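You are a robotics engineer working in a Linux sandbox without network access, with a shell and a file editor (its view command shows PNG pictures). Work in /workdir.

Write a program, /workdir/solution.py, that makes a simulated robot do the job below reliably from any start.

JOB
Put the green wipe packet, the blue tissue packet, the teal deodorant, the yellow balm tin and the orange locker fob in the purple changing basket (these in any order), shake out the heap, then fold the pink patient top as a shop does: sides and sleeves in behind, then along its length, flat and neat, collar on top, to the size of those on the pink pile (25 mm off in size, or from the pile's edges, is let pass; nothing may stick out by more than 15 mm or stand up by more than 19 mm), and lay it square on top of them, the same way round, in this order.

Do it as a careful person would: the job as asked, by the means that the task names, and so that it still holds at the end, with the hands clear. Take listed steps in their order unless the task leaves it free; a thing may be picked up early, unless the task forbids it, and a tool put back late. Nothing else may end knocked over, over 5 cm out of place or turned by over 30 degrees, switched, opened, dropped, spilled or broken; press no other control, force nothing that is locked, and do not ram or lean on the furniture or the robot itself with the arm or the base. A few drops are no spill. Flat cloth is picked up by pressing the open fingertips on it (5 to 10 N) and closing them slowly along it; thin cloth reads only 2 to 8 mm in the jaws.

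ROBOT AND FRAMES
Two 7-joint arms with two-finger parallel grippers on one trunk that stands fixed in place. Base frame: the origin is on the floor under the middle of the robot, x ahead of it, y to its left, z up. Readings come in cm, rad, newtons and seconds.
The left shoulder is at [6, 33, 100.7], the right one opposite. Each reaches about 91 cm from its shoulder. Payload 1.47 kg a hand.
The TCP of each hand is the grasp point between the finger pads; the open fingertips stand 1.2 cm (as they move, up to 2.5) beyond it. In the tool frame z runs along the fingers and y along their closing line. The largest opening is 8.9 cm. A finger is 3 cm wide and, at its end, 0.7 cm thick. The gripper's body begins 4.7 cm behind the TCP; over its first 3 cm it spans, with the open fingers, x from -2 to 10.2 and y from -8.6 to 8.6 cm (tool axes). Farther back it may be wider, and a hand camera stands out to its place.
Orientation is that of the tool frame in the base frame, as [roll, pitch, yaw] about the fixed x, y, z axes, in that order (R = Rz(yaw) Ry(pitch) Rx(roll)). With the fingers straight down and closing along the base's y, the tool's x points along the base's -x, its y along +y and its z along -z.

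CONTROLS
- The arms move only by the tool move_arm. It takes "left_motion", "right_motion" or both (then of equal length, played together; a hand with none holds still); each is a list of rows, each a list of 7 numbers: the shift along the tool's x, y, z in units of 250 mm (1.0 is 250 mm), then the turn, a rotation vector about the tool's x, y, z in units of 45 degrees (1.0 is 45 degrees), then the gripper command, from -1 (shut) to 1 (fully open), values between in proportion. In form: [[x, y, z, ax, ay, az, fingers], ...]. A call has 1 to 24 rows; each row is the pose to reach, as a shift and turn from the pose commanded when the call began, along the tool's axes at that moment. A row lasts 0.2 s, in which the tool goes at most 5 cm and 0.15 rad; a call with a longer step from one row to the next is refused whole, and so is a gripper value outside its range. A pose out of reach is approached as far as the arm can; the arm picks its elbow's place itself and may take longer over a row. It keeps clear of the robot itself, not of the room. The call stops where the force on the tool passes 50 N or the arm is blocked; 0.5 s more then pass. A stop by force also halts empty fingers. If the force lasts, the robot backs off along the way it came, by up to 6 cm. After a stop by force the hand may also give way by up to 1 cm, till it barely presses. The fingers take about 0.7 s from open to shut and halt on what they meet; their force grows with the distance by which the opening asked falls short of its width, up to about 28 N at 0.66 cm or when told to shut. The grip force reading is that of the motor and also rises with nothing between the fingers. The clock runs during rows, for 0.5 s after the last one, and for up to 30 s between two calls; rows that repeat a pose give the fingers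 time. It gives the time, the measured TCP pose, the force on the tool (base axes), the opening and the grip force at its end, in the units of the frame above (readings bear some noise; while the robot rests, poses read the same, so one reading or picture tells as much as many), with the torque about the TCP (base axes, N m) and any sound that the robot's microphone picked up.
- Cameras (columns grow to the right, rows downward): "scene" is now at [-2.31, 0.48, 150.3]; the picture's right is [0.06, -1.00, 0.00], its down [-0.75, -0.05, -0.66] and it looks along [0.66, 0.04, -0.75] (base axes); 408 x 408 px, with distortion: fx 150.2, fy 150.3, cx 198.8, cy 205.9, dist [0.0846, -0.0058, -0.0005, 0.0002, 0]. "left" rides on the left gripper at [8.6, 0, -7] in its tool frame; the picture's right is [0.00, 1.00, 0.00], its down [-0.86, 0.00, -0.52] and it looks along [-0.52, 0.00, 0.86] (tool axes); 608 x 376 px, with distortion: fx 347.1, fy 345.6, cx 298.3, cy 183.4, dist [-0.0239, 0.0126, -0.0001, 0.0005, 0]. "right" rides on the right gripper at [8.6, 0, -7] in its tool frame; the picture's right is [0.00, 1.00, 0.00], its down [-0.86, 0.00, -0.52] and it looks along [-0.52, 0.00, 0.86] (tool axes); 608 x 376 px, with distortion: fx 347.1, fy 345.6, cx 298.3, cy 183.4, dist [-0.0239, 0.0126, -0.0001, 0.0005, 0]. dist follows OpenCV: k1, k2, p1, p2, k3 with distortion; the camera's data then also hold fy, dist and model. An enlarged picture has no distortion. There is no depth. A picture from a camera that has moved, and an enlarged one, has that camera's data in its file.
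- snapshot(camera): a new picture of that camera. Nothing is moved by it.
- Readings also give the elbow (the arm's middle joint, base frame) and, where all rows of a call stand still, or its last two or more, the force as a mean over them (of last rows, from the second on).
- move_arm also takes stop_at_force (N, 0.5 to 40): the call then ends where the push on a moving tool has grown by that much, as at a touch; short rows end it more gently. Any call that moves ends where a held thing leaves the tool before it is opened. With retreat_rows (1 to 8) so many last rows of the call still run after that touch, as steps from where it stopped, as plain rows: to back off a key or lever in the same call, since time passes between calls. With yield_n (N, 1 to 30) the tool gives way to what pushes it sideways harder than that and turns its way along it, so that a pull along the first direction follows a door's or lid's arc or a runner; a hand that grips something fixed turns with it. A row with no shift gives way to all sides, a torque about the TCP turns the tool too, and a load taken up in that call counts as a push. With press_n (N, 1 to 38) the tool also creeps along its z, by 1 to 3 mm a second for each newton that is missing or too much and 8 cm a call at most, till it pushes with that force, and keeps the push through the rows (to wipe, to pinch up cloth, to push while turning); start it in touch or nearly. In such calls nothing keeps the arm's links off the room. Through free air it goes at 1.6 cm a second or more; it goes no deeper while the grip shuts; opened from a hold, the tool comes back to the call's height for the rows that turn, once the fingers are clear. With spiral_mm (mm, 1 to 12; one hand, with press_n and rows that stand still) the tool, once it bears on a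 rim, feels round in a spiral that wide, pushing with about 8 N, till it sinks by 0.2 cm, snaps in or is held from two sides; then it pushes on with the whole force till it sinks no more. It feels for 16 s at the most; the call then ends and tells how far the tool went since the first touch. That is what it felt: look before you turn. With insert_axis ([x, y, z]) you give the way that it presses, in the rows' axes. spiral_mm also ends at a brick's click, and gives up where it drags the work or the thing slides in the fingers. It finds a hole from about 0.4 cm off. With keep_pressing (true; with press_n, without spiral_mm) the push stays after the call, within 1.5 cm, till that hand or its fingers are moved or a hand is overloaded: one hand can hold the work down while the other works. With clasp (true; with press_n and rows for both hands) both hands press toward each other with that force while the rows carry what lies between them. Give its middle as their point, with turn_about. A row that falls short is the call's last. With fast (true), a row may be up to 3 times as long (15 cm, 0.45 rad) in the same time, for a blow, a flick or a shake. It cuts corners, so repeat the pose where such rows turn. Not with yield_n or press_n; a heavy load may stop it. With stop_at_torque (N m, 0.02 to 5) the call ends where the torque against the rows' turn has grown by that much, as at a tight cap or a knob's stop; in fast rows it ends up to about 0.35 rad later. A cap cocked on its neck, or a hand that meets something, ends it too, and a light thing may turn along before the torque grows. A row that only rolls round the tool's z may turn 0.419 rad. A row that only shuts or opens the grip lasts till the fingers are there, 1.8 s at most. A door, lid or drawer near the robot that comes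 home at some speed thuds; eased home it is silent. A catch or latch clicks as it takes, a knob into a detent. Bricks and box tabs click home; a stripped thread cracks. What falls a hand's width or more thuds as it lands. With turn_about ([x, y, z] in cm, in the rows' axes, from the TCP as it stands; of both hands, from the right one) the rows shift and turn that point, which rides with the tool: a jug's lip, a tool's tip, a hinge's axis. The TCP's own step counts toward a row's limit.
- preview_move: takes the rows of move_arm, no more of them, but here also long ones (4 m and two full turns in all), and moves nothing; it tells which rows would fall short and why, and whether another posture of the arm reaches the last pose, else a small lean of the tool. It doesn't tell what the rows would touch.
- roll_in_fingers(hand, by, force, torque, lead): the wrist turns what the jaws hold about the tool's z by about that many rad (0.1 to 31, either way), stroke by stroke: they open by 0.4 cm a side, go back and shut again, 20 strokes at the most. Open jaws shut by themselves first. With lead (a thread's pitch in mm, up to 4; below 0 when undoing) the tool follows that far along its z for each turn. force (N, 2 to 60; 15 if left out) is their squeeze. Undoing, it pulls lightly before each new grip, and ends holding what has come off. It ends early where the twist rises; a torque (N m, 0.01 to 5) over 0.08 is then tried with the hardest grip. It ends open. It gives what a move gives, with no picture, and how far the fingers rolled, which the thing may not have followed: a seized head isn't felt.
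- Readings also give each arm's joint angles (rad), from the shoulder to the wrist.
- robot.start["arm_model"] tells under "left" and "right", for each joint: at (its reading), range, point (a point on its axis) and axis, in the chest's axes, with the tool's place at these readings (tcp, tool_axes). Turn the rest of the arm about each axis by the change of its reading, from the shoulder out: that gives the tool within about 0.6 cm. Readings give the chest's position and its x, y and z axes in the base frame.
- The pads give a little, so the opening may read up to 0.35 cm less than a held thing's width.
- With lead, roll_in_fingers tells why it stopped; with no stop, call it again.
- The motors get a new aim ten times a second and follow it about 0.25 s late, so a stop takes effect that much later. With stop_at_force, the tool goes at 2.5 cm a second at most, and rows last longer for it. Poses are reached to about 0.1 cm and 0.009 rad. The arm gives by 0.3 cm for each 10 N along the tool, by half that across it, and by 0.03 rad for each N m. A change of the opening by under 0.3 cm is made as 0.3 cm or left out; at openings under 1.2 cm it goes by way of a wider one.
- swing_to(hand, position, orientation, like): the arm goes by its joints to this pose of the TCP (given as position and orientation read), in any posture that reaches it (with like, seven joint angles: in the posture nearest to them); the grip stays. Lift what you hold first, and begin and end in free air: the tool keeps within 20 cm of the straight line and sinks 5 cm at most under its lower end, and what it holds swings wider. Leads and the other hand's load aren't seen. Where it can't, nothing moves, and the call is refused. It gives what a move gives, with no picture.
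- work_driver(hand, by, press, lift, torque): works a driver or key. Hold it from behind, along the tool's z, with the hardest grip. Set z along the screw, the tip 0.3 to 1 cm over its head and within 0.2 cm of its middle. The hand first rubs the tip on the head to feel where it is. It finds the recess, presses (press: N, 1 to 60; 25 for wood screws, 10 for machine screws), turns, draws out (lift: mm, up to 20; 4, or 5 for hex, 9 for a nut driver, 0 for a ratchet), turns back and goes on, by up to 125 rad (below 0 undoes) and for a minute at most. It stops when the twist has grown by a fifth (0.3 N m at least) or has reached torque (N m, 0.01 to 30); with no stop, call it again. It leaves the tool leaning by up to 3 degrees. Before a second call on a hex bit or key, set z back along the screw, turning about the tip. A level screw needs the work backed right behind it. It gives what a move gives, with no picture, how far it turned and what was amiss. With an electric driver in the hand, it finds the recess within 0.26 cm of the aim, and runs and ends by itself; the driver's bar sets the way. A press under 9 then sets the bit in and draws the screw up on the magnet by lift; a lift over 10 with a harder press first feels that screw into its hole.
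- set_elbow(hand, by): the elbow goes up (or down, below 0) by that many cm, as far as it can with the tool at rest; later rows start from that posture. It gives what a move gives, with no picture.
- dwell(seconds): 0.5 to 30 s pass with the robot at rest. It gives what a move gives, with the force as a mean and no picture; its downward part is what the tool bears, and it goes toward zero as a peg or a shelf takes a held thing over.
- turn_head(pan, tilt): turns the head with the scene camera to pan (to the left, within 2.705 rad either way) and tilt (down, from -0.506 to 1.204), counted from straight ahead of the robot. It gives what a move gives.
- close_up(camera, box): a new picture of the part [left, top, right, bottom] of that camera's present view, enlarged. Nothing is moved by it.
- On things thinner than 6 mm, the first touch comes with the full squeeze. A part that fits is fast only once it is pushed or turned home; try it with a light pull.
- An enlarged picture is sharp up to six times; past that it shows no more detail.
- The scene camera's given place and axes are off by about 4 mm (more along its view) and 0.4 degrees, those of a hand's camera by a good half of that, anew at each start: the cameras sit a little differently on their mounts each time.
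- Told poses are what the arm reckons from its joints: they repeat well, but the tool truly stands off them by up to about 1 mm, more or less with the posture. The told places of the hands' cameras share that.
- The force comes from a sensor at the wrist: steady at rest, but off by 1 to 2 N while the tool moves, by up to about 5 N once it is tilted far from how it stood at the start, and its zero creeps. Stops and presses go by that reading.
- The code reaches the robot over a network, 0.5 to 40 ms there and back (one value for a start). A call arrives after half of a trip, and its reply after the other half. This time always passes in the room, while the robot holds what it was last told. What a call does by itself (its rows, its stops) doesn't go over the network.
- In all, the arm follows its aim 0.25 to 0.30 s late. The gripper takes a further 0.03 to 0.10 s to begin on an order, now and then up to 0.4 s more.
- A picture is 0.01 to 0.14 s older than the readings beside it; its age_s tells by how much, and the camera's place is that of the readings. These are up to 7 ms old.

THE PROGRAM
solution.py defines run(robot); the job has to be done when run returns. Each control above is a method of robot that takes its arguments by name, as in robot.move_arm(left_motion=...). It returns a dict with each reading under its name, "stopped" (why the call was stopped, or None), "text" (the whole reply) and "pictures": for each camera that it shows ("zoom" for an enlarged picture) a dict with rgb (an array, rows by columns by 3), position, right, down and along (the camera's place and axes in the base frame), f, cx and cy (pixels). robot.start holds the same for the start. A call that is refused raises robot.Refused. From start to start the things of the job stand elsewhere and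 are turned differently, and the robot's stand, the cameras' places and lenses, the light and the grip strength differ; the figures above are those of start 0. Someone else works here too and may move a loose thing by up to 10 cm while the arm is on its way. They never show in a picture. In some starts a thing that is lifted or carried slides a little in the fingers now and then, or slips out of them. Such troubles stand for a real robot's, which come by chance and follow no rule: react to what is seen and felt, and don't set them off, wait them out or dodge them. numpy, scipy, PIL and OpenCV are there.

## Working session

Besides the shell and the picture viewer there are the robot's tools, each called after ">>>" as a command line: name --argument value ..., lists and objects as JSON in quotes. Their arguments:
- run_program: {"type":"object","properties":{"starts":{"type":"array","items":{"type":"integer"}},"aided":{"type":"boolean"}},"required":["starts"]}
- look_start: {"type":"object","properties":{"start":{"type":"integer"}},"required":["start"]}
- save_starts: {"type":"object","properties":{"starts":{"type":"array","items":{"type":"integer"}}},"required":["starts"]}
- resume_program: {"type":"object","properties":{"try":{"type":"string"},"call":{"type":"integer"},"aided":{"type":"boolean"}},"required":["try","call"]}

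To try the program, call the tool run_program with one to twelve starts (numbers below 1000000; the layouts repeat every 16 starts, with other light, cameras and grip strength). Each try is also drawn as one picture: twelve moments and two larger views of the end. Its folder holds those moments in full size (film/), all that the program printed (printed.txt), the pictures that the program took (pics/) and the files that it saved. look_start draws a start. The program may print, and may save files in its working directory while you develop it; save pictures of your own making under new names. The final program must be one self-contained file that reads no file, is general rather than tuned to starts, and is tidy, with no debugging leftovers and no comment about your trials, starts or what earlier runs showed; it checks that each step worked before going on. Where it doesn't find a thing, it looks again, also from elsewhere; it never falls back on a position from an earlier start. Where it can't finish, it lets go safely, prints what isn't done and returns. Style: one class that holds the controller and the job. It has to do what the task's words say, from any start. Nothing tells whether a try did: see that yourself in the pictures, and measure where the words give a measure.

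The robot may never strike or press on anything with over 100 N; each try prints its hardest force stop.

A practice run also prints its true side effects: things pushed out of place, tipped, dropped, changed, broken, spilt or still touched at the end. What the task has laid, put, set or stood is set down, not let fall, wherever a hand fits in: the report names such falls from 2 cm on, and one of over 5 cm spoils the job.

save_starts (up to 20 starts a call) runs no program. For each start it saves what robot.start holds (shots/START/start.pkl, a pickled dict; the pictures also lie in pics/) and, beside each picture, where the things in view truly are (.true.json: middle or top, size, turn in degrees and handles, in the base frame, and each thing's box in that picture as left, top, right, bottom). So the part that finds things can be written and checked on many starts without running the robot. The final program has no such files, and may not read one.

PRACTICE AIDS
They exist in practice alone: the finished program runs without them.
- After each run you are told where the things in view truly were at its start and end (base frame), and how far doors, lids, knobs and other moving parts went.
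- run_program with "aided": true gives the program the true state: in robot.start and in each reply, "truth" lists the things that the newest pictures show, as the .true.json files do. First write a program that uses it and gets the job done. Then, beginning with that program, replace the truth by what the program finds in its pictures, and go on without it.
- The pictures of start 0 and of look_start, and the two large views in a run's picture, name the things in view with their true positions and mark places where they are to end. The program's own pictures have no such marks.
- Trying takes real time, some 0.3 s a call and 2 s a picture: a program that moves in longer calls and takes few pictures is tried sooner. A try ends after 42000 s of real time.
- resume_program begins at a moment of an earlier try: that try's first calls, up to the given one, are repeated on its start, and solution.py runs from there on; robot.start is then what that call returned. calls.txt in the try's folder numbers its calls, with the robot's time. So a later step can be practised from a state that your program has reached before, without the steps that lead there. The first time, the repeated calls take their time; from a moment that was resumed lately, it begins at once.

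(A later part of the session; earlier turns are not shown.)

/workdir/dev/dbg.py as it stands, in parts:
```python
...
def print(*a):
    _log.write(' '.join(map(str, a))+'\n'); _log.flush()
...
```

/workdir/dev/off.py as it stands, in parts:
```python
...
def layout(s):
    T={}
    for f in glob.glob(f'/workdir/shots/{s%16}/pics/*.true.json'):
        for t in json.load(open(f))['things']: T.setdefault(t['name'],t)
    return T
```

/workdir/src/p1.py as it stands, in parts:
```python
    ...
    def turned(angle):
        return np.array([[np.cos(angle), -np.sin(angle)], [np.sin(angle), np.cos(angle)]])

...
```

```bash
cd /workdir; cat src/p2.py; cat src/constants.txt; cat dev/build.py; cat dev/dbg.py; cat dev/off.py
```

```text
    def look_down(self, hand, spot, height, jaws=WIDE):
        """A picture from the hand's camera, held nearly straight over the spot."""
        way = np.radians(self.bearing(hand, spot))
        self.go(self.at(hand, (spot[0] - 6 * np.cos(way), spot[1] - 6 * np.sin(way), height), jaws, least=22))
        return self.snapshot(hand)

    def locate(self, hand, finder, guesses, height, misfit):
        """Looks down on one guess after another, and again on a poor match, until the finder is sure."""
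        for guess in guesses:
            for _ in range(2):
                found = finder(self.look_down(hand, guess, height))
                print('locate', guess, found)  #D
                if found is None:
                    break
                if found[2] < misfit:
                    return found
                guess = found[0]
        return None

    def survey(self):
        """Finds the pile and the basket with the hands' cameras, and trues the head's camera up on them."""
        self.head_error = np.eye(3)
        seen = [self.find_pile(self.zoom(self.level_grid((46, 101, 54), (-52, 4, 55), TABLE, 1)[..., :3])),
                self.find_basket(self.zoom(self.level_grid((46, 86), (34, 80), TABLE, 13)))]
        self.pile = self.locate("right", self.find_pile, [(seen[0] or [(72, -25)])[0], (72, -15), (72, -35)], 120, 0.9)
        self.go(self.parked("right"))
        self.basket = self.locate("left", self.find_basket, [(seen[1] or [(64, 55)])[0], (64, 45), (64, 65)], 100, 0.6)
        if self.pile is None or self.basket is None:
            raise LookupError("the pile or the basket is not to be seen")
        if all(seen):
            sights = [[np.append(found[0], TABLE + 3) - self.scene["position"] for found in pair]
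                      for pair in ((self.pile, self.basket), seen)]
            error = Rotation.align_vectors(*sights)[0]
            print('head', seen, np.degrees(error.as_rotvec()).round(2).tolist())  #D
            if error.magnitude() < 0.03:
                self.head_error = error.as_matrix()

    # ---- The toiletries

    def in_basket(self, spot):
        return all(abs((spot - self.basket[0]) @ self.turned(self.basket[1])) < (7, 9.5))

    def pick(self, name, found):
        """Takes the item, looking again on the way down; gives its width and its height in the hand, or None."""
        for above in (11.5, 5.0):
            spot, angle, _, which = found
            length, width, _, height = ITEMS[name][1][which]
            turn = self.tool(np.degrees(angle if length else self.row), 8)
            self.go({"left": ((*spot, TRAY + height + above), turn, WIDE if above > 6 else width + 1.7)})
            again = self.find_item(self.snapshot("left"), name)
            print('pick', name, found, again)  #D
            if again is None or np.linalg.norm(again[0] - spot) > (2.5 if above > 6 else 1.0):
                self.go(self.shifted((13 - above) * UP, "left"))
                return None
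            if above > 6:
                found = again
        down = self.go({"left": ((*spot, TRAY + height), turn)}, stop_at_force=8)
        if down:
            self.grip(left=width - 0.45)
        if down and abs(self.opening("left") - width) < 0.41:
            return width, height
        self.grip(left=width + 1.7)
        self.go(self.shifted(12 * UP, "left"))
        return None

    def set_down(self, name, width, height):
        """Carries the held item over the basket and lowers it to the floor of its slot."""
        def over_slot(lift):
            slot = self.basket[0] + self.turned(self.basket[1]) @ ITEMS[name][0]
            return {"left": ((*slot, TRAY + height + lift), self.tool(np.degrees(self.basket[1]), 8))}

        if not self.go(self.shifted(8 * UP, "left"), over_slot(8)):
            return False
        return self.go(over_slot(1.5)) and self.lower(over_slot(-0.6), width)

    def lower(self, leg, width):
        self.go(leg, stop_at_force=3)
        held = self.opening("left") > width - 0.41
        self.grip(left=width + 0.9)
        return held

    def stow(self, name):
        for _ in range(6):
            found = self.locate("left", lambda picture: self.find_item(picture, name),
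                                [(58, 22), (58, 42), (58, 2), (74, 22), (70, 50)], 101, 0.7)
            if found is None:
                return False
            held = self.pick(name, found)
            if held is None:
                continue
            done = self.set_down(name, *held)
            self.go({"left": ((*self.place("left")[:2], 89), None)})
            if done:
                return True
        return False


PILE = (34.0, 26.6)  # length and width of a folded top
#!/usr/bin/env python3
# usage: build.py [--final] [extra dev files...]   joins src/p*.py into solution.py
import sys, glob, re, py_compile
args = sys.argv[1:]; final = '--final' in args; args = [a for a in args if a != '--final']
parts = [open(f).read() for f in sorted(glob.glob('/workdir/src/p*.py'))]
text = ''.join(parts).replace('#CONSTANTS\n', open('/workdir/src/constants.txt').read())
if final: text = ''.join(l for l in text.splitlines(True) if not l.rstrip().endswith('#D'))
for a in args: text += '\n' + open('/workdir/dev/' + a).read()
open('/workdir/solution.py', 'w').write(text); py_compile.compile('/workdir/solution.py', doraise=True); print(len(text.splitlines()), 'lines')

import time
_log = open('log.txt', 'w')
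def print(*a):
    _log.write(' '.join(map(str, a))+'\n'); _log.flush()
np.set_printoptions(precision=1, suppress=True, linewidth=250)
class Spy:
    def __init__(s, robot):
        s._r = robot; s.start = robot.start; s.Refused = robot.Refused; s.n = 0; s.truth = {}; s.t0 = time.time(); s.t = 0
    def __getattr__(s, name):
        f = getattr(s._r, name)
        def call(**kw):
            r = f(**kw); s.n += 1; msg = ''
            for t in r.get('truth') or []:
                if t['name'] != 'folded pink top' or t['centre'][2] > 76.5: s.truth[t['name']] = t
                if t['name'] == 'pink patient top': msg += ' TRUTH '+str({k: v for k, v in t.items() if k in ('own_corners', 'neck', 'top_z', 'lies_open', 'corners')})
            if 'time' in r:
                rows = max(len(kw.get(h+'_motion', [])) for h in ('left', 'right'))
                msg += f" t {r['time']} late {r['time']-s.t-rows*0.2-0.5:.1f}"; s.t = r['time']
                for h in ('left', 'right'):
                    if h+'_motion' in kw or kw.get('hand') == h:
                        msg += f" | {h[0]} {np.array(r[h+'_position'])} F {np.array(r[h+'_contact_force'])} o {r[h+'_opening']} j {np.array(r[h+'_joint angles'])}"
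                msg += ' '+' '.join(l for l in r['text'].split('\n') if not l.startswith(('time', 'left_', 'right_', 'chest', 'head', 'left joints', 'right joints')))[:260]
            print(f'#{s.n} {time.time()-s.t0:.0f}s {name}{msg}')
            return r
        return call
import sys, importlib.util, subprocess, json, glob, os, re, ast, pickle
sys.path.insert(0,'/workdir/dev')
from util import *
np.set_printoptions(precision=2,suppress=True,linewidth=220)
parts=''.join(open(f).read() for f in sorted(glob.glob('/workdir/src/p*.py'))).replace('#CONSTANTS\n', open('/workdir/src/constants.txt').read())
exec(compile(parts,'job','exec'))
def job():
    j=Job.__new__(Job); j.table_tint={}; j.head_error=np.eye(3); return j
def pic(j,f):
    cam='left' if 'left' in f else 'right' if 'right' in f else 'scene'
    return j.develop(loadpic(f),cam)
def layout(s):
    T={}
    for f in glob.glob(f'/workdir/shots/{s%16}/pics/*.true.json'):
        for t in json.load(open(f))['things']: T.setdefault(t['name'],t)
    return T
```

```bash
cd /workdir; cat dev/cloth1.py; cat dev/x1.py
```

```text
class Cloth(Base):
    def holds(self, hand):
        return self.opening(hand) > 0.12

    def pinch(self, spots, turns, width=6.0):
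        """Presses the open fingertips on the cloth at the spots and closes them along it."""
        above, down = {}, {}
        for hand, spot in spots.items():
            turn = turns[hand]
            point = spot - 2.3 * turn[:, 2] + UP * (1.5 * abs(turn[2, 0]) + 0.9)
            above[hand], down[hand] = (point + 9 * UP, turn, width), (point, turn)
        self.go(above, down)
        closing = [width] * 3 + list(np.arange(width - 0.75, 0, -0.75)) + [0.0] * 3
        self.play({hand: [(*self.aim[hand], jaws) for jaws in closing] for hand in spots},
                  press_n=7, insert_axis=(-turn[2]).tolist())

    def pinch_tip(self, hand, way, near=None):
        """Pinches the part of the cloth that lies farthest along the way."""
        grid = self.level_grid((50, 96), (-22, 56), TABLE + 0.5, 0.25)
        mask = self.cloth(self.zoom(grid[::20, ::20]), grid)
        spots = grid[self.patches(mask, 200)[0]]
        reach = spots[:, :2] @ way
        tip = spots[reach > reach.max() - 0.6].mean(0)
        spot = spots[np.linalg.norm(spots - tip, axis=1) < 4.0].mean(0)
        spot[2] = TABLE
        print('tip', tip, 'spot', spot)
        self.pinch({hand: spot}, {hand: self.outward(hand, spot + 3 * UP, least=10, limit=61)})

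    def hanging(self):
        """The outline of the hanging cloth in the upright plane through the hands."""
        points = np.array([self.aim[hand][0] for hand in SHOULDER if self.jaws[hand] == 0])
        z, y = np.meshgrid(np.arange(TABLE - 4, points[:, 2].max() + 3, 0.5),
                           np.arange(points[:, 1].min() - 22, points[:, 1].max() + 22, 0.5), indexing="ij")
        grid = np.dstack([np.full_like(y, points[:, 0].mean()), y, z])
        mask = self.cloth(self.zoom(grid[::10, ::10]), grid)
        spots = grid[self.patches(mask, 200)[0]]
        low = spots[spots[:, 2] < spots[:, 2].min() + 0.6].mean(0)
        print('hanging low', low, 'area', len(spots) / 4, 'depth', points[:, 2].mean() - low[2])
        return low, len(spots) / 4

    def shake(self, hands, rest=8):
        lifts = [-7, 0, -7, 0, -7, 0] + [0] * rest
        self.play({hand: [(self.aim[hand][0] + lift * UP, self.aim[hand][1], 0.0) for lift in lifts] for hand in hands}, fast=True)

    def hang(self, hand):
        """Lifts the cloth by one hand, the other letting go, and gives its length."""
        other, side = OTHER[hand], 1 if hand == "left" else -1
        y = 12 if hand == "right" else self.middle - 6
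        if self.jaws[other] == 0:
            self.go({**self.at(hand, (68, y + 6 * side, 122), least=30), **self.at(other, (72, y - 26 * side, 118), least=30)})
            self.grip(**{other: WIDE})
        else:
            self.go(self.at(hand, (68, y, 110), least=30))
        self.go({**self.at(hand, (63, y, 149)), **self.parked(other)})
        self.shake([hand])
        return 149 - self.hanging()[0][2]

    def hand_over(self, hand, length):
        """Trails the lowest tip on the table and pinches it with the other hand."""
        y = self.aim[hand][0][1]
        way = np.array([0.8, 0.6]) if hand == "left" else np.array([0.7, -0.7])
        start = np.array([68 if hand == "right" else 67, y, TABLE + length + 1])
        self.go(self.at(hand, start, limit=63), self.at(hand, start + [*21 * way, -17], limit=63), step=3.5)
        self.pinch_tip(OTHER[hand], -way)

    def apart(self, span, x, z, least=30, y=None):
        y = self.middle - 4 if y is None else y
        return {**self.at("left", (x, y + span / 2, z), least=least), **self.at("right", (x, y - span / 2, z), least=least)}

    def span(self):
        return np.linalg.norm(self.aim["left"][0] - self.aim["right"][0])

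    def stretch(self, most):
        slack = self.force("right")[1] - self.force("left")[1]
        while self.span() < most:
            self.go({hand: (self.aim[hand][0] + [0, 1.2 * side, 0], None) for hand, side in (("left", 1), ("right", -1))})
            pull = (self.force("right")[1] - self.force("left")[1] - slack) / 2
            if pull > 1.3:
                break
        print('span', self.span(), 'pull', pull)
        return self.span()

    def diagonal(self, length):
        self.go(self.apart(40, 72, 122), self.apart(length - 9, 68, 128))
        span = self.stretch(length + 8)
        self.shake(SHOULDER, rest=6)
        low, area = self.hanging()
        z = 128 - (low[2] - TABLE - 1)
        last = self.apart(span - 1, 88, z - 17)
        self.go(self.apart(span - 1, 68, z), last, {**self.apart(span - 10, 87, z - 20), **self.at("left", (88, last["left"][0][1] - 15, 84))}, step=3.5)
        self.grip(left=WIDE)
        self.go({"left": (self.aim["left"][0] + [-6, 3, 12], None)}, self.at("left", (52, 50, 100), least=10))
        self.pinch_tip("left", np.array([-1.0, 0.0]))
        self.go(self.apart(40, 72, 112), self.apart(44, 62, 142))
        span = self.stretch(72)
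        self.shake(SHOULDER, rest=6)
        self.hanging()
        return span

    def fling(self, span, path, drop=0):
        y = self.middle - 4
        rows = {hand: [(*self.at(hand, (x, y + side * span / 2, z - (drop * np.clip((z - 88) / 30, 0, 1) if side < 0 else 0)), least=np.interp(z, (88, 120), (40, 70)))[hand], 0.0) for x, z in path]
                for hand, side in (("left", 1), ("right", -1))}
        self.go({hand: rows[hand][0] for hand in rows}, rest=3)
        self.play({hand: rows[hand][1:] for hand in rows}, fast=True)

    def table_view(self):
        return self.zoom([[40, -35, 74], [40, 55, 74], [125, 55, 74], [125, -35, 74]])

def run(robot):
    robot = Spy(robot); c = Cloth(robot)
    v = int(robot.start['pictures']['scene']['f']*10) % 3
    c.get_ready(); c.survey(); T = robot.truth
    print('variant', v, 'pile', c.pile, T.get('folded pink top'), 'basket', c.basket, T.get('purple changing basket'))
    c.middle = (c.pile[0][1]+14.3+c.basket[0][1]-11)/2
    b = np.array(T['purple changing basket']['centre'][:2]); ba = np.radians(T['purple changing basket']['yaw']+90)
    for name, w, slot, up in (('teal deodorant', 3.0, (-4.0, 5.8), 5.0), ('green wipe packet', 4.2, (2.9, -4.4), 2.6), ('blue tissue packet', 4.5, (2.9, 4.4), 2.6), ('yellow balm tin', 3.6, (-4.0, -5.4), 2.7), ('orange locker fob', 3.0, (-4.0, -0.2), 2.75)):
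        t = T[name]; p = np.r_[t['centre'][:2], 74.4+up]; R = c.tool((t['yaw']+45) % 90-45, 0)
        c.go({'left': (p*[1, 1, 0]+[0, 0, 89], R, WIDE)}); c.snapshot('left')
        t = T[name]; p = np.r_[t['centre'][:2], 74.4+up]
        c.go({'left': (p+4*UP, R, w+1.6)}); c.go({'left': (p, R)}, stop_at_force=8); c.grip(left=w-0.45)
        q = np.r_[b+c.turned(ba)@slot, p[2]]; Q = c.tool(np.degrees(ba), 0)
        c.go({'left': (p+10*UP, R)}, {'left': (q+10*UP, Q)}, {'left': (q+1.5*UP, Q)}); c.go({'left': (q-0.3*UP, Q)}, stop_at_force=3); c.grip(left=w+0.9)
        c.go({'left': (q+11*UP, Q)})
    c.grip(left=WIDE); c.snapshot('left'); c.go(c.parked('left'))
    c.pinch_tip('left', np.array([-0.8, 0.6]))
    hand = 'left'; tip = False
    for i in range(4):
        L = c.hang(hand); print('## length', hand, L)
        c.hand_over(hand, L); hand = OTHER[hand]
        if tip and L > 62: break
        tip = True
    span = c.diagonal(L)
    paths = [[(62, 142), (74, 143), (62, 142), (53, 141), (52, 141), (53, 143), (65, 138), (76, 132), (75, 143), (80, 134), (83, 121), (81, 108), (72, 98), (63, 87)],
             [(62, 142), (52, 142), (46, 142), (50, 142), (63, 141), (76, 138), (82, 130), (85, 120), (86, 108), (80, 98), (71, 91), (62, 86)]]
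    c.fling(span-1, paths[v % 2], 10 if v == 2 else 0)
    c.table_view()
    c.go(c.apart(span-2, 50, 82, least=20), step=3)
    c.table_view()
    c.snapshot('left'); c.snapshot('right')
```

```bash
cd /workdir; cat dev/util.py dev/mont.py; ls runs/012_start102 runs/012_start102/pics | head -80; tail -30 runs/012_start102/calls.txt | cut -c1-200
```

```text
import numpy as np, cv2, json, pickle, glob, os
from scipy.spatial.transform import Rotation as Rot
def loadpic(path):
    path = path[:-4] if path.endswith('.png') else path
    d = json.load(open(path+'.json')); d = {k:(np.array(v) if isinstance(v,list) else v) for k,v in d.items()}
    d['rgb'] = cv2.imread(path+'.png')[:,:,::-1].copy(); return d
def project(c, P):
    P = np.asarray(P,float); d = P-c['position']
    z = d@c['along']; x = d@c['right']/z; y = d@c['down']/z
    if c.get('dist') is not None:
        k1,k2,p1,p2,k3 = c['dist']; r2=x*x+y*y; s=1+k1*r2+k2*r2*r2+k3*r2**3
        x,y = x*s+2*p1*x*y+p2*(r2+2*x*x), y*s+p1*(r2+2*y*y)+2*p2*x*y
    return np.stack([c['f']*x+c['cx'], c.get('fy',c['f'])*y+c['cy']],-1)
def ray(c, uv):
    uv=np.asarray(uv,float); x=(uv[...,0]-c['cx'])/c['f']; y=(uv[...,1]-c['cy'])/c.get('fy',c['f'])
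    if c.get('dist') is not None:
        k1,k2,p1,p2,k3 = c['dist']; x0,y0=x,y
        for _ in range(15):
            r2=x*x+y*y; s=1+k1*r2+k2*r2*r2+k3*r2**3
            x,y=(x0-2*p1*x*y-p2*(r2+2*x*x))/s,(y0-p1*(r2+2*y*y)-2*p2*x*y)/s
    return c['along']+x[...,None]*c['right']+y[...,None]*c['down']
def onplane(c, uv, z):
    d=ray(c,uv); return c['position']+d*((z-c['position'][2])/d[...,2])[...,None]
def ortho(c, z=74.0, x=(35,130), y=(-65,85), s=6, grid=True):
    xs=x[1]-np.arange(int((x[1]-x[0])*s))/s; ys=y[1]-np.arange(int((y[1]-y[0])*s))/s
    X,Y=np.meshgrid(xs,ys,indexing='ij'); uv=project(c,np.stack([X,Y,X*0+z],-1)).astype(np.float32)
    im=cv2.remap(np.ascontiguousarray(c['rgb'][:,:,::-1]),uv[...,0],uv[...,1],cv2.INTER_LINEAR)
    if grid:
        for gx in range(int(np.ceil(x[0]/10))*10,int(x[1]),10):
            for gy in range(int(np.ceil(y[0]/10))*10,int(y[1]),10):
                cv2.drawMarker(im,(int((y[1]-gy)*s),int((x[1]-gx)*s)),(0,255,255),cv2.MARKER_CROSS,5)
            cv2.putText(im,str(gx),(0,int((x[1]-gx)*s)+4),0,0.4,(0,255,255))
        for gy in range(int(np.ceil(y[0]/10))*10,int(y[1]),10): cv2.putText(im,str(gy),(int((y[1]-gy)*s)-8,12),0,0.4,(0,255,255))
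    return im
import sys, cv2, numpy as np, glob, os
# usage: mont.py out cols height files...
out, cols, H = sys.argv[1], int(sys.argv[2]), int(sys.argv[3])
ims=[]
for f in sys.argv[4:]:
    im=cv2.imread(f); im=cv2.resize(im,(int(im.shape[1]*H/im.shape[0]),H),interpolation=cv2.INTER_CUBIC if im.shape[0]<H else cv2.INTER_AREA)
    cv2.putText(im,os.path.basename(f)[:-4],(3,14),0,0.45,(0,255,255),1); ims.append(im)
rows=[np.hstack(ims[i:i+cols]) for i in range(0,len(ims),cols)]
W=max(r.shape[1] for r in rows)
cv2.imwrite(out,np.vstack([np.pad(r,((0,0),(0,W-r.shape[1]),(0,0))) for r in rows]))
runs/012_start102:
calls.txt
film
film.png
log.txt
pics
printed.txt
solution.py

runs/012_start102/pics:
000_left.json
000_left.png
000_right.json
000_right.png
000_scene.json
000_scene.png
005_scene.json
005_scene.png
006_zoom.json
006_zoom.png
008_left.json
008_left.png
019_left.json
019_left.png
031_left.json
031_left.png
042_left.json
042_left.png
054_left.json
054_left.png
065_left.json
065_left.png
068_zoom.json
068_zoom.png
076_zoom.json
076_zoom.png
078_zoom.json
078_zoom.png
088_zoom.json
088_zoom.png
090_zoom.json
090_zoom.png
099_zoom.json
099_zoom.png
104_zoom.json
104_zoom.png
112_zoom.json
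112_zoom.png
116_zoom.json
116_zoom.png
118_zoom.json
118_zoom.png
119_left.json
119_left.png
120_right.json
120_right.png
66 124.3 s move_arm
67 126.8 s move_arm
68 130.2 s move_arm
69 130.2 s close_up
70 133.0 s move_arm
71 133.0 s close_up
72 137.4 s move_arm
73 142.6 s move_arm
74 146.1 s move_arm
75 146.9 s move_arm
76 147.7 s move_arm
77 150.6 s move_arm
78 150.7 s close_up
79 155.9 s move_arm
80 158.5 s move_arm
81 161.2 s move_arm
82 161.3 s close_up
83 165.7 s move_arm
84 176.1 s move_arm
85 180.3 s move_arm
86 181.1 s move_arm
87 184.2 s move_arm
88 184.3 s close_up
89 186.1 s move_arm
90 189.7 s move_arm
91 189.7 s close_up
92 191.3 s move_arm
93 191.4 s close_up
94 191.4 s snapshot
95 191.5 s snapshot
```

View /workdir/runs/012_start102/film.png

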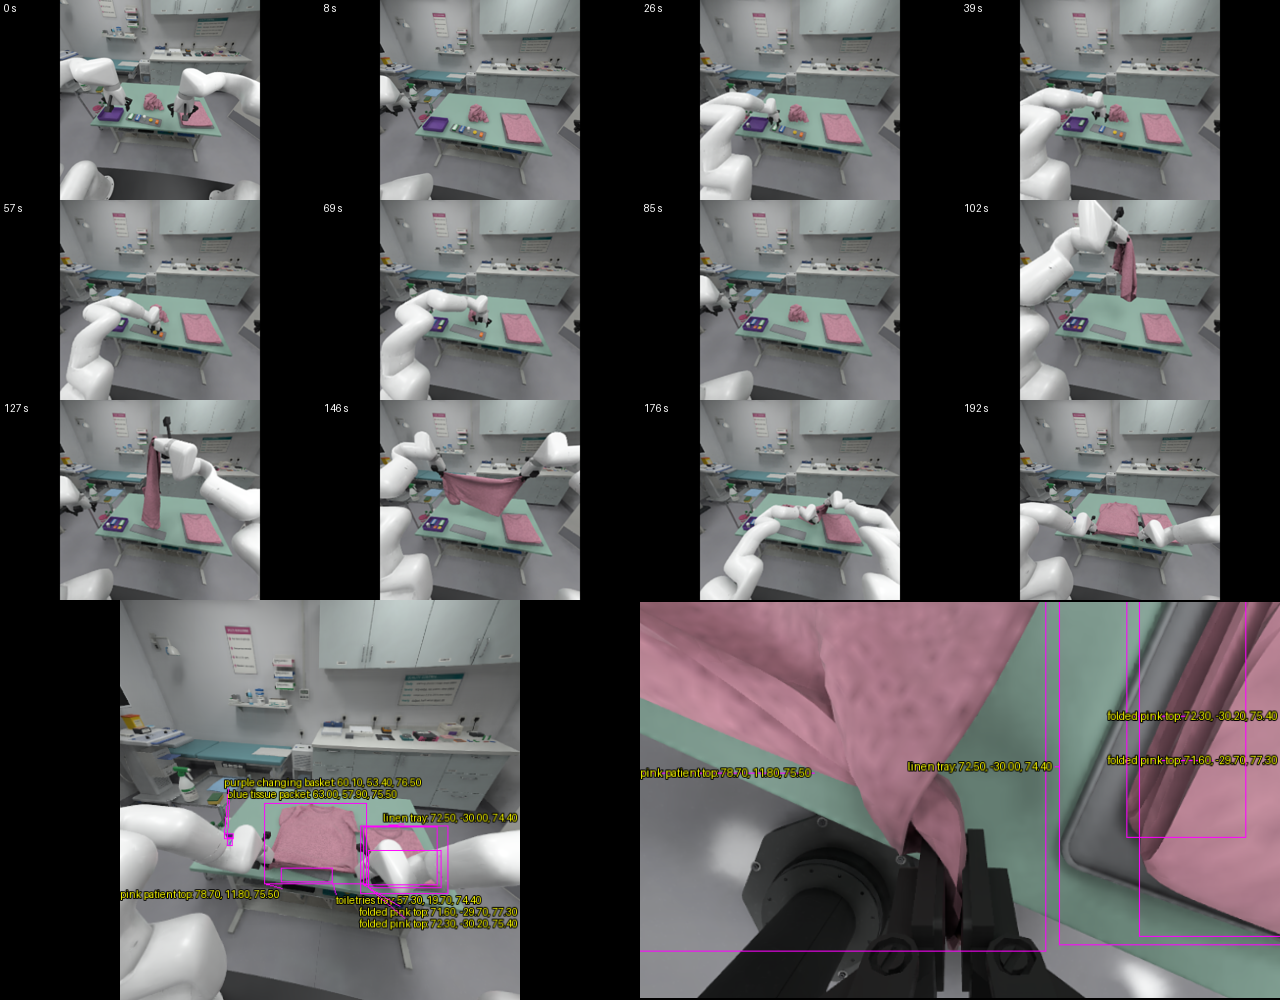

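View /workdir/runs/012_start102/pics/116_zoom.png

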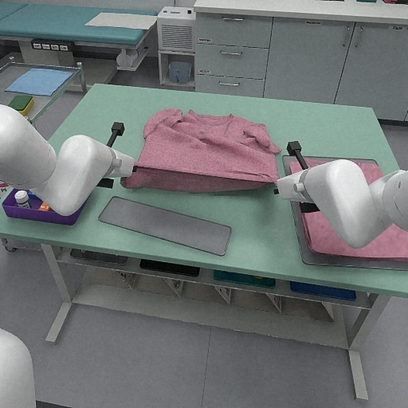

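```bash
cd /workdir; sed -n 60,140p runs/012_start102/log.txt | cut -c1-330; cat runs/012_start102/printed.txt | head
```

```text
#58 453s move_arm TRUTH {'corners': [[66.4, 16.4, 134.8], [53.9, 3.9, 117.9], [64.3, -4.4, 112.5], [77.3, 8.8, 133.8]], 'top_z': 153.1, 'own_corners': [[68.9, 8.2, 130.0], [64.2, 6.5, 109.8], [67.6, 1.3, 107.6], [71.8, 7.6, 132.0]], 'lies_open': 0.09, 'neck': [75.0, 10.9, 127.0]} t 98.6 late 0.2 | l [ 62.8   8.  149. ] F [ 0.9  
#59 544s move_arm TRUTH {'corners': [[66.0, 16.1, 134.0], [54.8, 6.8, 117.3], [63.1, -3.7, 113.4], [76.5, 9.7, 133.4]], 'top_z': 153.1, 'own_corners': [[68.6, 7.9, 129.5], [62.9, 2.6, 109.0], [67.9, 2.0, 107.1], [71.0, 8.1, 131.4]], 'lies_open': 0.08, 'neck': [75.8, 11.0, 126.4]} t 102.0 late 0.1 | l [ 62.7   8.  149. ] F [ 0.3 
#60 546s close_up TRUTH {'corners': [[66.0, 16.1, 134.0], [54.8, 6.7, 117.3], [63.1, -3.7, 113.4], [76.5, 9.7, 133.4]], 'top_z': 153.1, 'own_corners': [[68.6, 7.9, 129.5], [62.9, 2.6, 109.0], [67.9, 1.9, 107.1], [71.0, 8.1, 131.4]], 'lies_open': 0.08, 'neck': [75.8, 11.1, 126.4]}
hanging low [ 63.    2.2 109.3] area 451.25 depth 39.69230769230769
## length left 39.69230769230769
#61 652s move_arm TRUTH {'corners': [[83.0, 27.5, 79.3], [62.3, 5.4, 75.3], [74.5, -5.0, 74.7], [92.8, 16.6, 85.1]], 'top_z': 100.4, 'own_corners': [[86.7, 16.8, 75.1], [64.2, 2.1, 74.2], [69.4, -1.1, 74.1], [88.9, 18.5, 77.1]], 'lies_open': 0.16, 'neck': [86.9, 17.2, 74.3]} t 106.4 late 0.3 | l [83.9 20.5 97.7] F [ 0.1  0.1 -1.
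#62 654s close_up TRUTH {'corners': [[83.2, 27.8, 79.4], [62.3, 5.4, 75.2], [74.5, -5.0, 74.7], [92.9, 17.9, 85.9]], 'top_z': 100.4, 'own_corners': [[86.6, 16.9, 75.1], [64.2, 2.1, 74.2], [69.4, -1.1, 74.1], [88.9, 18.6, 77.1]], 'lies_open': 0.16, 'neck': [86.9, 17.2, 74.3]}
tip [64.1  2.6 74.5] spot [65.3  4.3 74. ]
#63 746s move_arm TRUTH {'corners': [[83.1, 27.6, 79.5], [62.2, 5.3, 75.1], [74.5, -5.0, 74.7], [92.8, 16.6, 85.2]], 'top_z': 100.5, 'own_corners': [[86.6, 16.8, 75.1], [64.2, 2.0, 74.2], [69.4, -1.1, 74.1], [88.9, 18.5, 77.2]], 'lies_open': 0.16, 'neck': [86.9, 17.2, 74.3]} t 110.4 late 0.3 | r [64.8  4.1 77.4] F [0.1 0.3 0.2] 
#64 1006s move_arm TRUTH {'corners': [[83.1, 27.6, 79.5], [62.7, 2.9, 75.4], [74.5, -5.0, 74.7], [92.8, 16.6, 85.2]], 'top_z': 100.6, 'own_corners': [[86.6, 16.8, 75.1], [64.0, 3.2, 74.5], [69.4, -1.1, 74.1], [88.9, 18.5, 77.2]], 'lies_open': 0.15, 'neck': [86.9, 17.2, 74.3]} t 120.2 late 6.7 | r [64.9  4.3 76.8] F [-0.6  1.8  6
#65 1100s move_arm TRUTH {'corners': [[69.5, 44.3, 99.6], [67.2, 5.1, 119.8], [74.2, 3.1, 91.3], [81.5, 41.8, 96.7]], 'top_z': 123.1, 'own_corners': [[76.0, 34.0, 94.8], [68.3, 5.8, 119.0], [73.9, 5.4, 89.7], [77.5, 36.6, 97.4]], 'lies_open': 0.12, 'neck': [80.8, 40.3, 90.1]} t 123.0 late 0.3 | l [ 72.   37.9 118. ] F [ 0.4  0.3
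#66 1138s move_arm TRUTH {'corners': [[76.5, 37.3, 74.6], [70.3, 35.6, 74.8], [73.5, -2.7, 79.7], [77.9, -0.4, 88.8]], 'top_z': 122.4, 'own_corners': [[67.7, 7.5, 80.8], [68.3, 5.8, 118.9], [74.4, 0.1, 74.3], [69.5, 28.5, 74.1]], 'lies_open': 0.15, 'neck': [70.2, 22.0, 74.2]} t 124.3 late 0.6 | l [ 72.   38.  118.1] F [ 0.3  0. 
#67 1179s move_arm TRUTH {'corners': [[75.0, 23.4, 110.0], [58.1, 25.3, 88.1], [54.9, 9.5, 83.3], [72.3, 11.7, 91.7]], 'top_z': 151.8, 'own_corners': [[68.7, 9.2, 111.4], [64.8, 13.0, 147.5], [72.6, 22.1, 102.0], [65.9, 11.3, 80.7]], 'lies_open': 0.1, 'neck': [64.4, 21.7, 88.1]} t 126.8 late 0.4 | l [ 42.1  58.1 107.9] F [ 0.3  
#68 1235s move_arm TRUTH {'corners': [[63.6, 24.1, 101.1], [56.7, 11.3, 83.9], [71.0, 5.9, 110.2], [78.8, 17.6, 105.5]], 'top_z': 151.9, 'own_corners': [[60.2, 9.9, 111.9], [64.8, 13.0, 147.5], [61.4, 21.1, 100.6], [70.1, 16.5, 79.9]], 'lies_open': 0.09, 'neck': [65.4, 16.1, 87.3]} t 130.2 late 0.1 | r [ 63.   11.9 148.9] F [ 0.
#69 1236s close_up TRUTH {'corners': [[63.6, 24.1, 101.1], [56.6, 11.3, 83.9], [70.9, 5.9, 110.2], [78.8, 17.5, 105.5]], 'top_z': 151.9, 'own_corners': [[60.2, 9.9, 111.9], [64.8, 13.0, 147.5], [61.4, 21.1, 100.6], [70.1, 16.4, 79.9]], 'lies_open': 0.09, 'neck': [65.4, 16.1, 87.3]}
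hanging low [63.  13.6 77.3] area 748.5 depth 71.68181818181819
## length right 71.68181818181819
#70 1282s move_arm TRUTH {'corners': [[83.8, 18.5, 74.8], [68.7, 5.6, 74.4], [89.2, -10.6, 89.6], [97.2, -6.3, 86.9]], 'top_z': 131.7, 'own_corners': [[79.5, -4.6, 91.3], [84.2, -2.4, 127.5], [81.8, 5.1, 80.0], [81.7, 17.1, 74.3]], 'lies_open': 0.15, 'neck': [79.3, 10.2, 75.1]} t 133.0 late 0.3 | r [ 82.7  -2.8 129.6] F [ 0.3  0
#71 1284s close_up TRUTH {'corners': [[83.8, 18.5, 74.8], [68.7, 5.6, 74.4], [89.0, -10.5, 89.5], [97.0, -6.2, 86.8]], 'top_z': 131.6, 'own_corners': [[79.5, -4.5, 91.3], [84.2, -2.4, 127.5], [81.6, 5.4, 80.1], [81.7, 17.1, 74.3]], 'lies_open': 0.15, 'neck': [79.3, 10.2, 75.1]}
tip [72.4 10.4 74.5] spot [73.6  9.  74. ]
#72 1356s move_arm TRUTH {'corners': [[83.8, 18.5, 74.8], [68.8, 5.5, 74.2], [87.1, -10.1, 89.6], [96.0, -5.1, 87.1]], 'top_z': 131.7, 'own_corners': [[79.9, -4.6, 91.2], [84.1, -2.4, 127.6], [81.2, 5.3, 80.1], [81.7, 17.1, 74.3]], 'lies_open': 0.14, 'neck': [79.4, 10.2, 75.1]} t 137.4 late 0.9 | l [73.4  9.  77.5] F [ 0.2  0.4 
#73 1462s move_arm TRUTH {'corners': [[84.9, 18.8, 74.7], [70.0, 10.2, 75.9], [86.2, -9.7, 89.5], [95.5, -5.6, 87.0]], 'top_z': 131.7, 'own_corners': [[79.5, -3.3, 91.3], [84.1, -2.4, 127.6], [81.8, 5.7, 80.2], [82.7, 17.4, 74.3]], 'lies_open': 0.13, 'neck': [79.5, 10.6, 75.2]} t 142.6 late 2.1 | l [73.6  8.9 76.9] F [ 0.9 -1.  
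#74 1533s move_arm TRUTH {'corners': [[74.4, 41.4, 99.1], [65.1, 41.0, 125.2], [66.8, -22.5, 125.4], [70.9, -22.8, 123.4]], 'top_z': 128.3, 'own_corners': [[68.4, -9.0, 87.8], [67.7, -21.5, 125.4], [72.6, 16.9, 97.5], [74.4, 41.4, 99.1]], 'lies_open': 0.13, 'neck': [71.6, 43.8, 123.2]} t 146.1 late 0.2 | l [ 68.3  41.3 127.5] F 
#75 1546s move_arm TRUTH {'corners': [[75.6, 41.5, 99.3], [65.2, 42.1, 125.2], [66.8, -23.7, 125.4], [70.9, -23.7, 123.3]], 'top_z': 128.3, 'own_corners': [[71.3, -8.2, 88.7], [67.8, -22.7, 125.4], [75.0, 15.8, 99.1], [75.6, 41.5, 99.3]], 'lies_open': 0.13, 'neck': [72.0, 44.4, 123.0]} t 146.9 late 0.1 | l [ 68.3  42.5 127.4] F 
#76 1560s move_arm TRUTH {'corners': [[72.2, 45.4, 123.8], [65.2, 43.1, 125.3], [66.8, -24.8, 125.4], [70.8, -24.8, 124.4]], 'top_z': 128.4, 'own_corners': [[70.8, -7.3, 89.9], [67.7, -23.7, 125.4], [75.4, 14.8, 101.3], [75.9, 41.3, 99.5]], 'lies_open': 0.14, 'neck': [72.4, 44.8, 123.0]} t 147.7 late 0.1 | l [ 68.4  43.5 127.5] 
span 67.44586642621447 pull 2.5500000000000003
#77 1614s move_arm TRUTH {'corners': [[73.5, 45.0, 124.7], [65.2, 43.3, 125.3], [66.8, -24.8, 125.4], [71.5, -24.9, 124.5]], 'top_z': 128.5, 'own_corners': [[70.1, -7.6, 89.3], [67.8, -23.8, 125.4], [77.2, 13.7, 103.2], [72.8, 44.1, 97.7]], 'lies_open': 0.14, 'neck': [73.5, 44.3, 123.9]} t 150.6 late 0.0 | l [ 68.4  43.6 127.5] 
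#78 1615s close_up TRUTH {'corners': [[73.5, 45.0, 124.7], [65.2, 43.3, 125.3], [66.8, -24.8, 125.4], [71.5, -24.9, 124.5]], 'top_z': 128.5, 'own_corners': [[69.9, -7.7, 89.3], [67.8, -23.8, 125.4], [77.1, 13.7, 103.1], [72.9, 44.1, 97.8]], 'lies_open': 0.14, 'neck': [73.5, 44.3, 123.9]}
hanging low [68.2 -6.  92.3] area 1702.0 depth 35.391666666666666
#79 1718s move_arm TRUTH {'corners': [[78.1, 42.2, 74.9], [68.8, -8.6, 74.2], [90.8, -21.5, 87.3], [92.4, 40.4, 75.0]], 'top_z': 91.3, 'own_corners': [[70.1, -8.7, 74.2], [86.8, -18.8, 88.1], [87.7, 13.0, 74.1], [80.6, 42.4, 75.4]], 'lies_open': 0.36, 'neck': [94.4, 30.1, 82.1]} t 155.9 late 1.0 | l [88.1 28.4 84. ] F [ 0.6 -0.1
#80 1768s move_arm TRUTH {'corners': [[78.1, 42.2, 74.9], [68.8, -8.6, 74.2], [90.8, -21.5, 87.3], [93.3, 40.2, 75.6]], 'top_z': 91.3, 'own_corners': [[70.1, -8.7, 74.2], [86.8, -18.8, 88.1], [87.7, 13.0, 74.1], [80.6, 42.4, 75.4]], 'lies_open': 0.36, 'neck': [94.5, 30.9, 80.2]} t 158.5 late 1.9 | l [88.  28.4 83.9] F [ 0.3  0. 
#81 1818s move_arm TRUTH {'corners': [[78.1, 42.2, 74.9], [68.8, -8.6, 74.2], [90.8, -21.5, 87.3], [93.3, 40.2, 75.6]], 'top_z': 91.3, 'own_corners': [[70.1, -8.7, 74.2], [86.9, -18.8, 88.1], [87.7, 13.0, 74.1], [80.6, 42.4, 75.4]], 'lies_open': 0.36, 'neck': [94.5, 30.9, 80.2]} t 161.2 late -0.0 | l [51.9 49.9 99.9] F [0.3 0.4 
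#82 1820s close_up TRUTH {'corners': [[78.1, 42.2, 74.9], [68.8, -8.6, 74.2], [90.8, -21.5, 87.3], [93.3, 40.2, 75.6]], 'top_z': 91.3, 'own_corners': [[70.1, -8.7, 74.2], [86.9, -18.8, 88.1], [87.7, 13.0, 74.1], [80.6, 42.4, 75.4]], 'lies_open': 0.36, 'neck': [94.5, 30.9, 80.2]}
tip [69.6 -6.2 74.5] spot [71.3 -5.8 74. ]
#83 1900s move_arm TRUTH {'corners': [[78.1, 42.2, 74.9], [68.7, -8.5, 74.2], [90.8, -21.5, 87.3], [93.3, 40.2, 75.6]], 'top_z': 91.3, 'own_corners': [[70.0, -8.7, 74.2], [86.9, -18.8, 88.1], [87.7, 13.0, 74.1], [80.6, 42.4, 75.4]], 'lies_open': 0.36, 'neck': [94.5, 30.9, 80.2]} t 165.7 late 1.0 | l [71.  -5.5 77.7] F [ 0.4 -0.1
#84 2087s move_arm TRUTH {'corners': [[78.4, 42.2, 74.9], [70.2, -6.4, 74.1], [90.7, -21.5, 87.3], [94.2, 38.4, 75.6]], 'top_z': 91.3, 'own_corners': [[71.4, -7.1, 74.1], [86.8, -18.8, 88.1], [87.1, 12.5, 74.1], [80.9, 42.3, 75.4]], 'lies_open': 0.35, 'neck': [94.1, 30.3, 80.2]} t 176.1 late 7.3 | l [71.2 -5.4 77. ] F [1.1 1.  6
#85 2161s move_arm TRUTH {'corners': [[69.6, 32.8, 88.9], [61.0, 34.0, 90.1], [61.7, -12.6, 139.0], [72.8, -10.7, 95.9]], 'top_z': 143.0, 'own_corners': [[65.1, 30.6, 138.3], [62.4, -11.4, 139.4], [65.6, -12.6, 96.8], [63.6, 33.3, 88.6]], 'lies_open': 0.1, 'neck': [66.0, 5.2, 82.3]} t 180.3 late 0.1 | l [ 62.5  31.4 141.6] F [ 0
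#86 2174s move_arm TRUTH {'corners': [[72.6, 31.8, 88.1], [62.0, 32.4, 139.1], [61.0, -12.8, 140.0], [73.7, -11.5, 96.5]], 'top_z': 143.2, 'own_corners': [[64.8, 31.1, 138.5], [62.2, -12.2, 139.4], [66.2, -11.4, 97.0], [65.8, 32.0, 88.8]], 'lies_open': 0.1, 'neck': [66.9, 5.1, 82.7]} t 181.1 late 0.1 | l [ 62.5  32.2 141.7] F [ 
span 44.46727111033462 pull 3.4000000000000004
#87 2225s move_arm TRUTH {'corners': [[70.8, 32.5, 89.0], [62.6, 33.2, 137.6], [60.9, -12.8, 140.0], [71.9, -14.8, 95.5]], 'top_z': 143.2, 'own_corners': [[64.9, 31.2, 138.5], [62.2, -12.2, 139.5], [64.6, -11.9, 96.6], [64.8, 31.8, 88.5]], 'lies_open': 0.09, 'neck': [65.1, 4.7, 82.2]} t 184.2 late 0.2 | l [ 62.5  32.2 141.6] F [
#88 2226s close_up TRUTH {'corners': [[70.8, 32.5, 89.0], [62.6, 33.2, 137.6], [60.9, -12.8, 140.0], [71.9, -14.7, 95.5]], 'top_z': 143.2, 'own_corners': [[64.9, 31.2, 138.5], [62.2, -12.2, 139.5], [64.6, -11.9, 96.6], [64.8, 31.8, 88.5]], 'lies_open': 0.09, 'neck': [65.2, 4.7, 82.2]}
hanging low [62.1  0.7 85.4] area 2214.75 depth 56.407857142857125
#89 2253s move_arm TRUTH {'corners': [[65.0, 34.8, 91.2], [61.8, -12.0, 130.3], [71.0, -9.2, 87.9], [74.8, 34.5, 89.5]], 'top_z': 143.3, 'own_corners': [[65.6, 31.0, 139.6], [63.2, -11.4, 130.2], [64.1, -7.8, 89.0], [67.7, 34.6, 90.0]], 'lies_open': 0.1, 'neck': [64.0, 16.8, 78.9]} t 186.1 late 0.2 | l [ 62.2  31.7 141.8] F [  0
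#90 2307s move_arm TRUTH {'corners': [[108.1, 34.5, 74.8], [62.5, 32.4, 84.5], [62.3, -13.1, 84.3], [106.5, -7.3, 75.4]], 'top_z': 87.8, 'own_corners': [[65.0, 31.5, 83.5], [63.1, -12.0, 84.5], [103.4, -3.3, 75.2], [103.6, 30.7, 74.1]], 'lies_open': 0.59, 'neck': [110.5, 13.0, 74.2]} t 189.7 late 0.5 | l [63.2 32.3 87. ] F [-0.3
#91 2308s close_up TRUTH {'corners': [[108.1, 34.5, 74.8], [63.0, 32.9, 82.3], [62.3, -13.1, 84.3], [106.5, -7.3, 75.4]], 'top_z': 87.8, 'own_corners': [[65.0, 31.5, 83.5], [63.0, -12.0, 84.5], [103.4, -3.3, 75.2], [103.6, 30.7, 74.1]], 'lies_open': 0.59, 'neck': [110.5, 13.0, 74.2]}
#92 2335s move_arm TRUTH {'corners': [[99.6, 39.1, 74.1], [48.4, 31.5, 79.9], [48.8, -13.3, 79.5], [103.1, -8.8, 75.8]], 'top_z': 81.9, 'own_corners': [[50.4, 30.6, 78.1], [49.4, -12.1, 79.6], [98.4, -6.2, 76.0], [97.4, 33.1, 74.1]], 'lies_open': 0.72, 'neck': [107.5, 12.2, 74.2]} t 191.3 late 0.1 | l [50.  31.4 82. ] F [ 0.6 -5
#93 2336s close_up TRUTH {'corners': [[99.6, 39.1, 74.1], [48.4, 31.5, 79.9], [48.8, -13.3, 79.5], [103.1, -8.8, 75.8]], 'top_z': 81.9, 'own_corners': [[50.4, 30.6, 78.1], [49.4, -12.1, 79.6], [98.4, -6.2, 76.0], [97.4, 33.1, 74.1]], 'lies_open': 0.72, 'neck': [107.5, 12.2, 74.2]}
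#94 2338s snapshot TRUTH {'corners': [[99.6, 39.1, 74.1], [48.4, 31.5, 79.9], [48.8, -13.3, 79.5], [103.1, -8.8, 75.8]], 'top_z': 81.9, 'own_corners': [[50.4, 30.6, 78.1], [49.4, -12.0, 79.6], [98.4, -6.2, 76.0], [97.4, 33.1, 74.1]], 'lies_open': 0.72, 'neck': [107.5, 12.2, 74.2]}
#95 2339s snapshot TRUTH {'corners': [[99.6, 39.1, 74.1], [48.4, 31.5, 79.9], [48.8, -13.3, 79.5], [103.1, -8.8, 75.8]], 'top_z': 81.9, 'own_corners': [[50.4, 30.6, 78.1], [49.4, -12.0, 79.6], [98.4, -6.2, 76.0], [97.4, 33.1, 74.1]], 'lies_open': 0.72, 'neck': [107.5, 12.2, 74.2]}
```

```bash
cd /workdir; cat > /tmp/lay.py <<'E'
exec(open('/workdir/dev/off.py').read())
for s in range(16):
    T=layout(s); lt=T['linen tray']; tt=T['toiletries tray']; b=T['purple changing basket']; p=T['folded pink top']
    def corners(t):
        a=np.radians(t['yaw']); R=Job.turned(a); sx,sy=t['size'][:2]
        return np.array([R@[i*sx/2,j*sy/2] for i in(-1,1) for j in (-1,1)])+t['centre'][:2]
    cl=corners(lt); cl=cl[np.argsort(-cl[:,1])[:2]]; cl=cl[np.argsort(cl[:,0])]
    ct=corners(tt); ct=ct[np.argsort(ct[:,1])]; cb=corners(b); cb=cb[np.argsort(cb[:,1])[:2]]; cb=cb[np.argsort(cb[:,0])]
    print(s,'linen',cl.round(0).tolist(),'tray R',ct[:2].round(0).tolist(),'L',ct[2:].round(0).tolist(),'basket',cb.round(0).tolist())
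print(json.dumps(T['folded pink top'])); print(json.dumps(T['linen tray'])); print(json.dumps(T['pink patient top']))
E
python3 /tmp/lay.py; python3 dev/mont.py /tmp/m.png 2 600 runs/012_start102/pics/112_zoom.png runs/012_start102/pics/118_zoom.png
```

```text
Traceback (most recent call last):
  File "/tmp/lay.py", line 3, in <module>
    T=layout(s); lt=T['linen tray']; tt=T['toiletries tray']; b=T['purple changing basket']; p=T['folded pink top']
                    ~^^^^^^^^^^^^^^
KeyError: 'linen tray'
```

View /tmp/m.png

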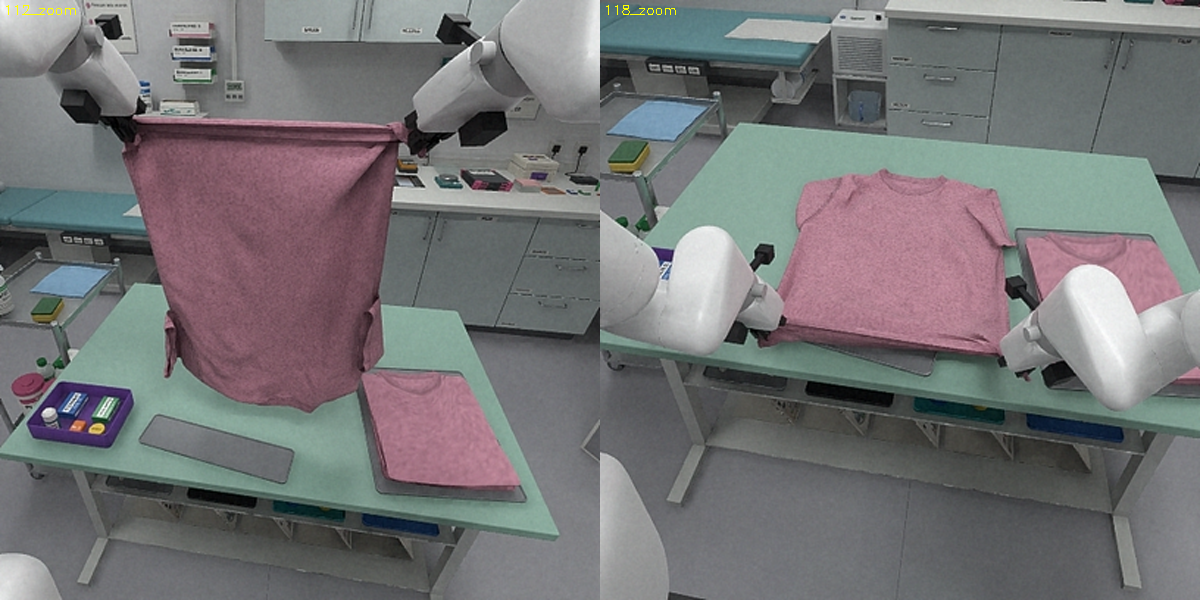

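```bash
cd /workdir; cat > /tmp/lay.py <<'E'
exec(open('/workdir/dev/off.py').read())
for s in range(16):
    T=layout(s); 
    if s==0: print(list(T))
    lt=T.get('linen tray'); tt=T.get('toiletries tray'); b=T.get('purple changing basket'); p=T.get('folded pink top')
    def corners(t):
        a=np.radians(t['yaw']); R=Job.turned(a); sx,sy=t['size'][:2]
        return np.array([R@[i*sx/2,j*sy/2] for i in(-1,1) for j in (-1,1)])+t['centre'][:2]
    out=[s]
    if lt: cl=corners(lt); cl=cl[np.argsort(-cl[:,1])[:2]]; cl=cl[np.argsort(cl[:,0])]; out+=['linen',cl.round(0).tolist()]
    if tt: ct=corners(tt); ct=ct[np.argsort(ct[:,1])]; out+=['tray R',ct[:2].round(0).tolist(),'L',ct[2:].round(0).tolist()]
    if b: cb=corners(b); cb=cb[np.argsort(cb[:,1])[:2]]; cb=cb[np.argsort(cb[:,0])]; out+=['basket',cb.round(0).tolist()]
    if p: out+=['pile',p['centre'],p['yaw']]
    print(*out)
T=layout(0)
print(json.dumps(T['folded pink top'])); print(json.dumps(T.get('linen tray'))); print(json.dumps(T['pink patient top']))
E
python3 /tmp/lay.py
```

```text
['green wipe packet', 'cubicle basket', 'blue tissue packet', 'teal deodorant', 'yellow balm tin', 'orange locker fob', 'pink patient top', 'toiletries tray']
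0 tray R [[59.0, 0.0], [50.0, 1.0]] L [[62.0, 36.0], [52.0, 37.0]]
1 tray R [[60.0, 11.0], [50.0, 11.0]] L [[60.0, 47.0], [50.0, 47.0]]
2 linen [[51.0, -10.0], [91.0, -9.0]] tray R [[52.0, 7.0], [62.0, 7.0]] L [[51.0, 43.0], [60.0, 43.0]] basket [[53.0, 48.0], [68.0, 47.0]] pile [70.3, -24.7, 77.3] -88.0
3 tray R [[53.0, 7.0], [62.0, 7.0]] L [[52.0, 43.0], [61.0, 43.0]] basket [[50.0, 45.0], [65.0, 45.0]]
4 tray R [[60.0, 5.0], [51.0, 6.0]] L [[65.0, 40.0], [56.0, 42.0]]
5 tray R [[51.0, 1.0], [60.0, 1.0]] L [[50.0, 37.0], [60.0, 37.0]] basket [[61.0, 42.0], [76.0, 39.0]]
6 tray R [[59.0, 1.0], [50.0, 3.0]] L [[65.0, 37.0], [56.0, 38.0]] basket [[53.0, 43.0], [68.0, 43.0]]
7 tray R [[60.0, 1.0], [51.0, 2.0]] L [[64.0, 36.0], [55.0, 38.0]]
8 tray R [[61.0, 0.0], [51.0, 0.0]] L [[62.0, 36.0], [53.0, 36.0]] basket [[51.0, 38.0], [66.0, 38.0]]
9 tray R [[59.0, 2.0], [50.0, 3.0]] L [[61.0, 38.0], [52.0, 38.0]]
10 tray R [[63.0, 13.0], [54.0, 13.0]] L [[63.0, 49.0], [54.0, 49.0]]
11 linen [[53.0, -12.0], [92.0, -5.0]] tray R [[59.0, 6.0], [50.0, 6.0]] L [[59.0, 42.0], [50.0, 42.0]] basket [[52.0, 50.0], [67.0, 48.0]] pile [74.9, -23.5, 77.3] -78.0
12 tray R [[62.0, 1.0], [53.0, 1.0]] L [[62.0, 37.0], [53.0, 37.0]] pile [73.9, -28.8, 77.3] -100.0
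13 tray R [[59.0, -0.0], [50.0, 1.0]] L [[63.0, 35.0], [54.0, 36.0]] basket [[53.0, 44.0], [68.0, 42.0]] pile [74.4, -29.1, 77.3] -84.0
14 linen [[53.0, -6.0], [93.0, -0.0]] tray R [[61.0, 10.0], [52.0, 10.0]] L [[63.0, 46.0], [54.0, 46.0]] pile [74.4, -18.3, 77.3] -81.0
15 tray R [[60.0, 6.0], [51.0, 6.0]] L [[61.0, 42.0], [52.0, 42.0]]Traceback (most recent call last):
  File "/tmp/lay.py", line 16, in <module>
    print(json.dumps(T['folded pink top'])); print(json.dumps(T.get('linen tray'))); print(json.dumps(T['pink patient top']))
                     ~^^^^^^^^^^^^^^^^^^^
KeyError: 'folded pink top'
```

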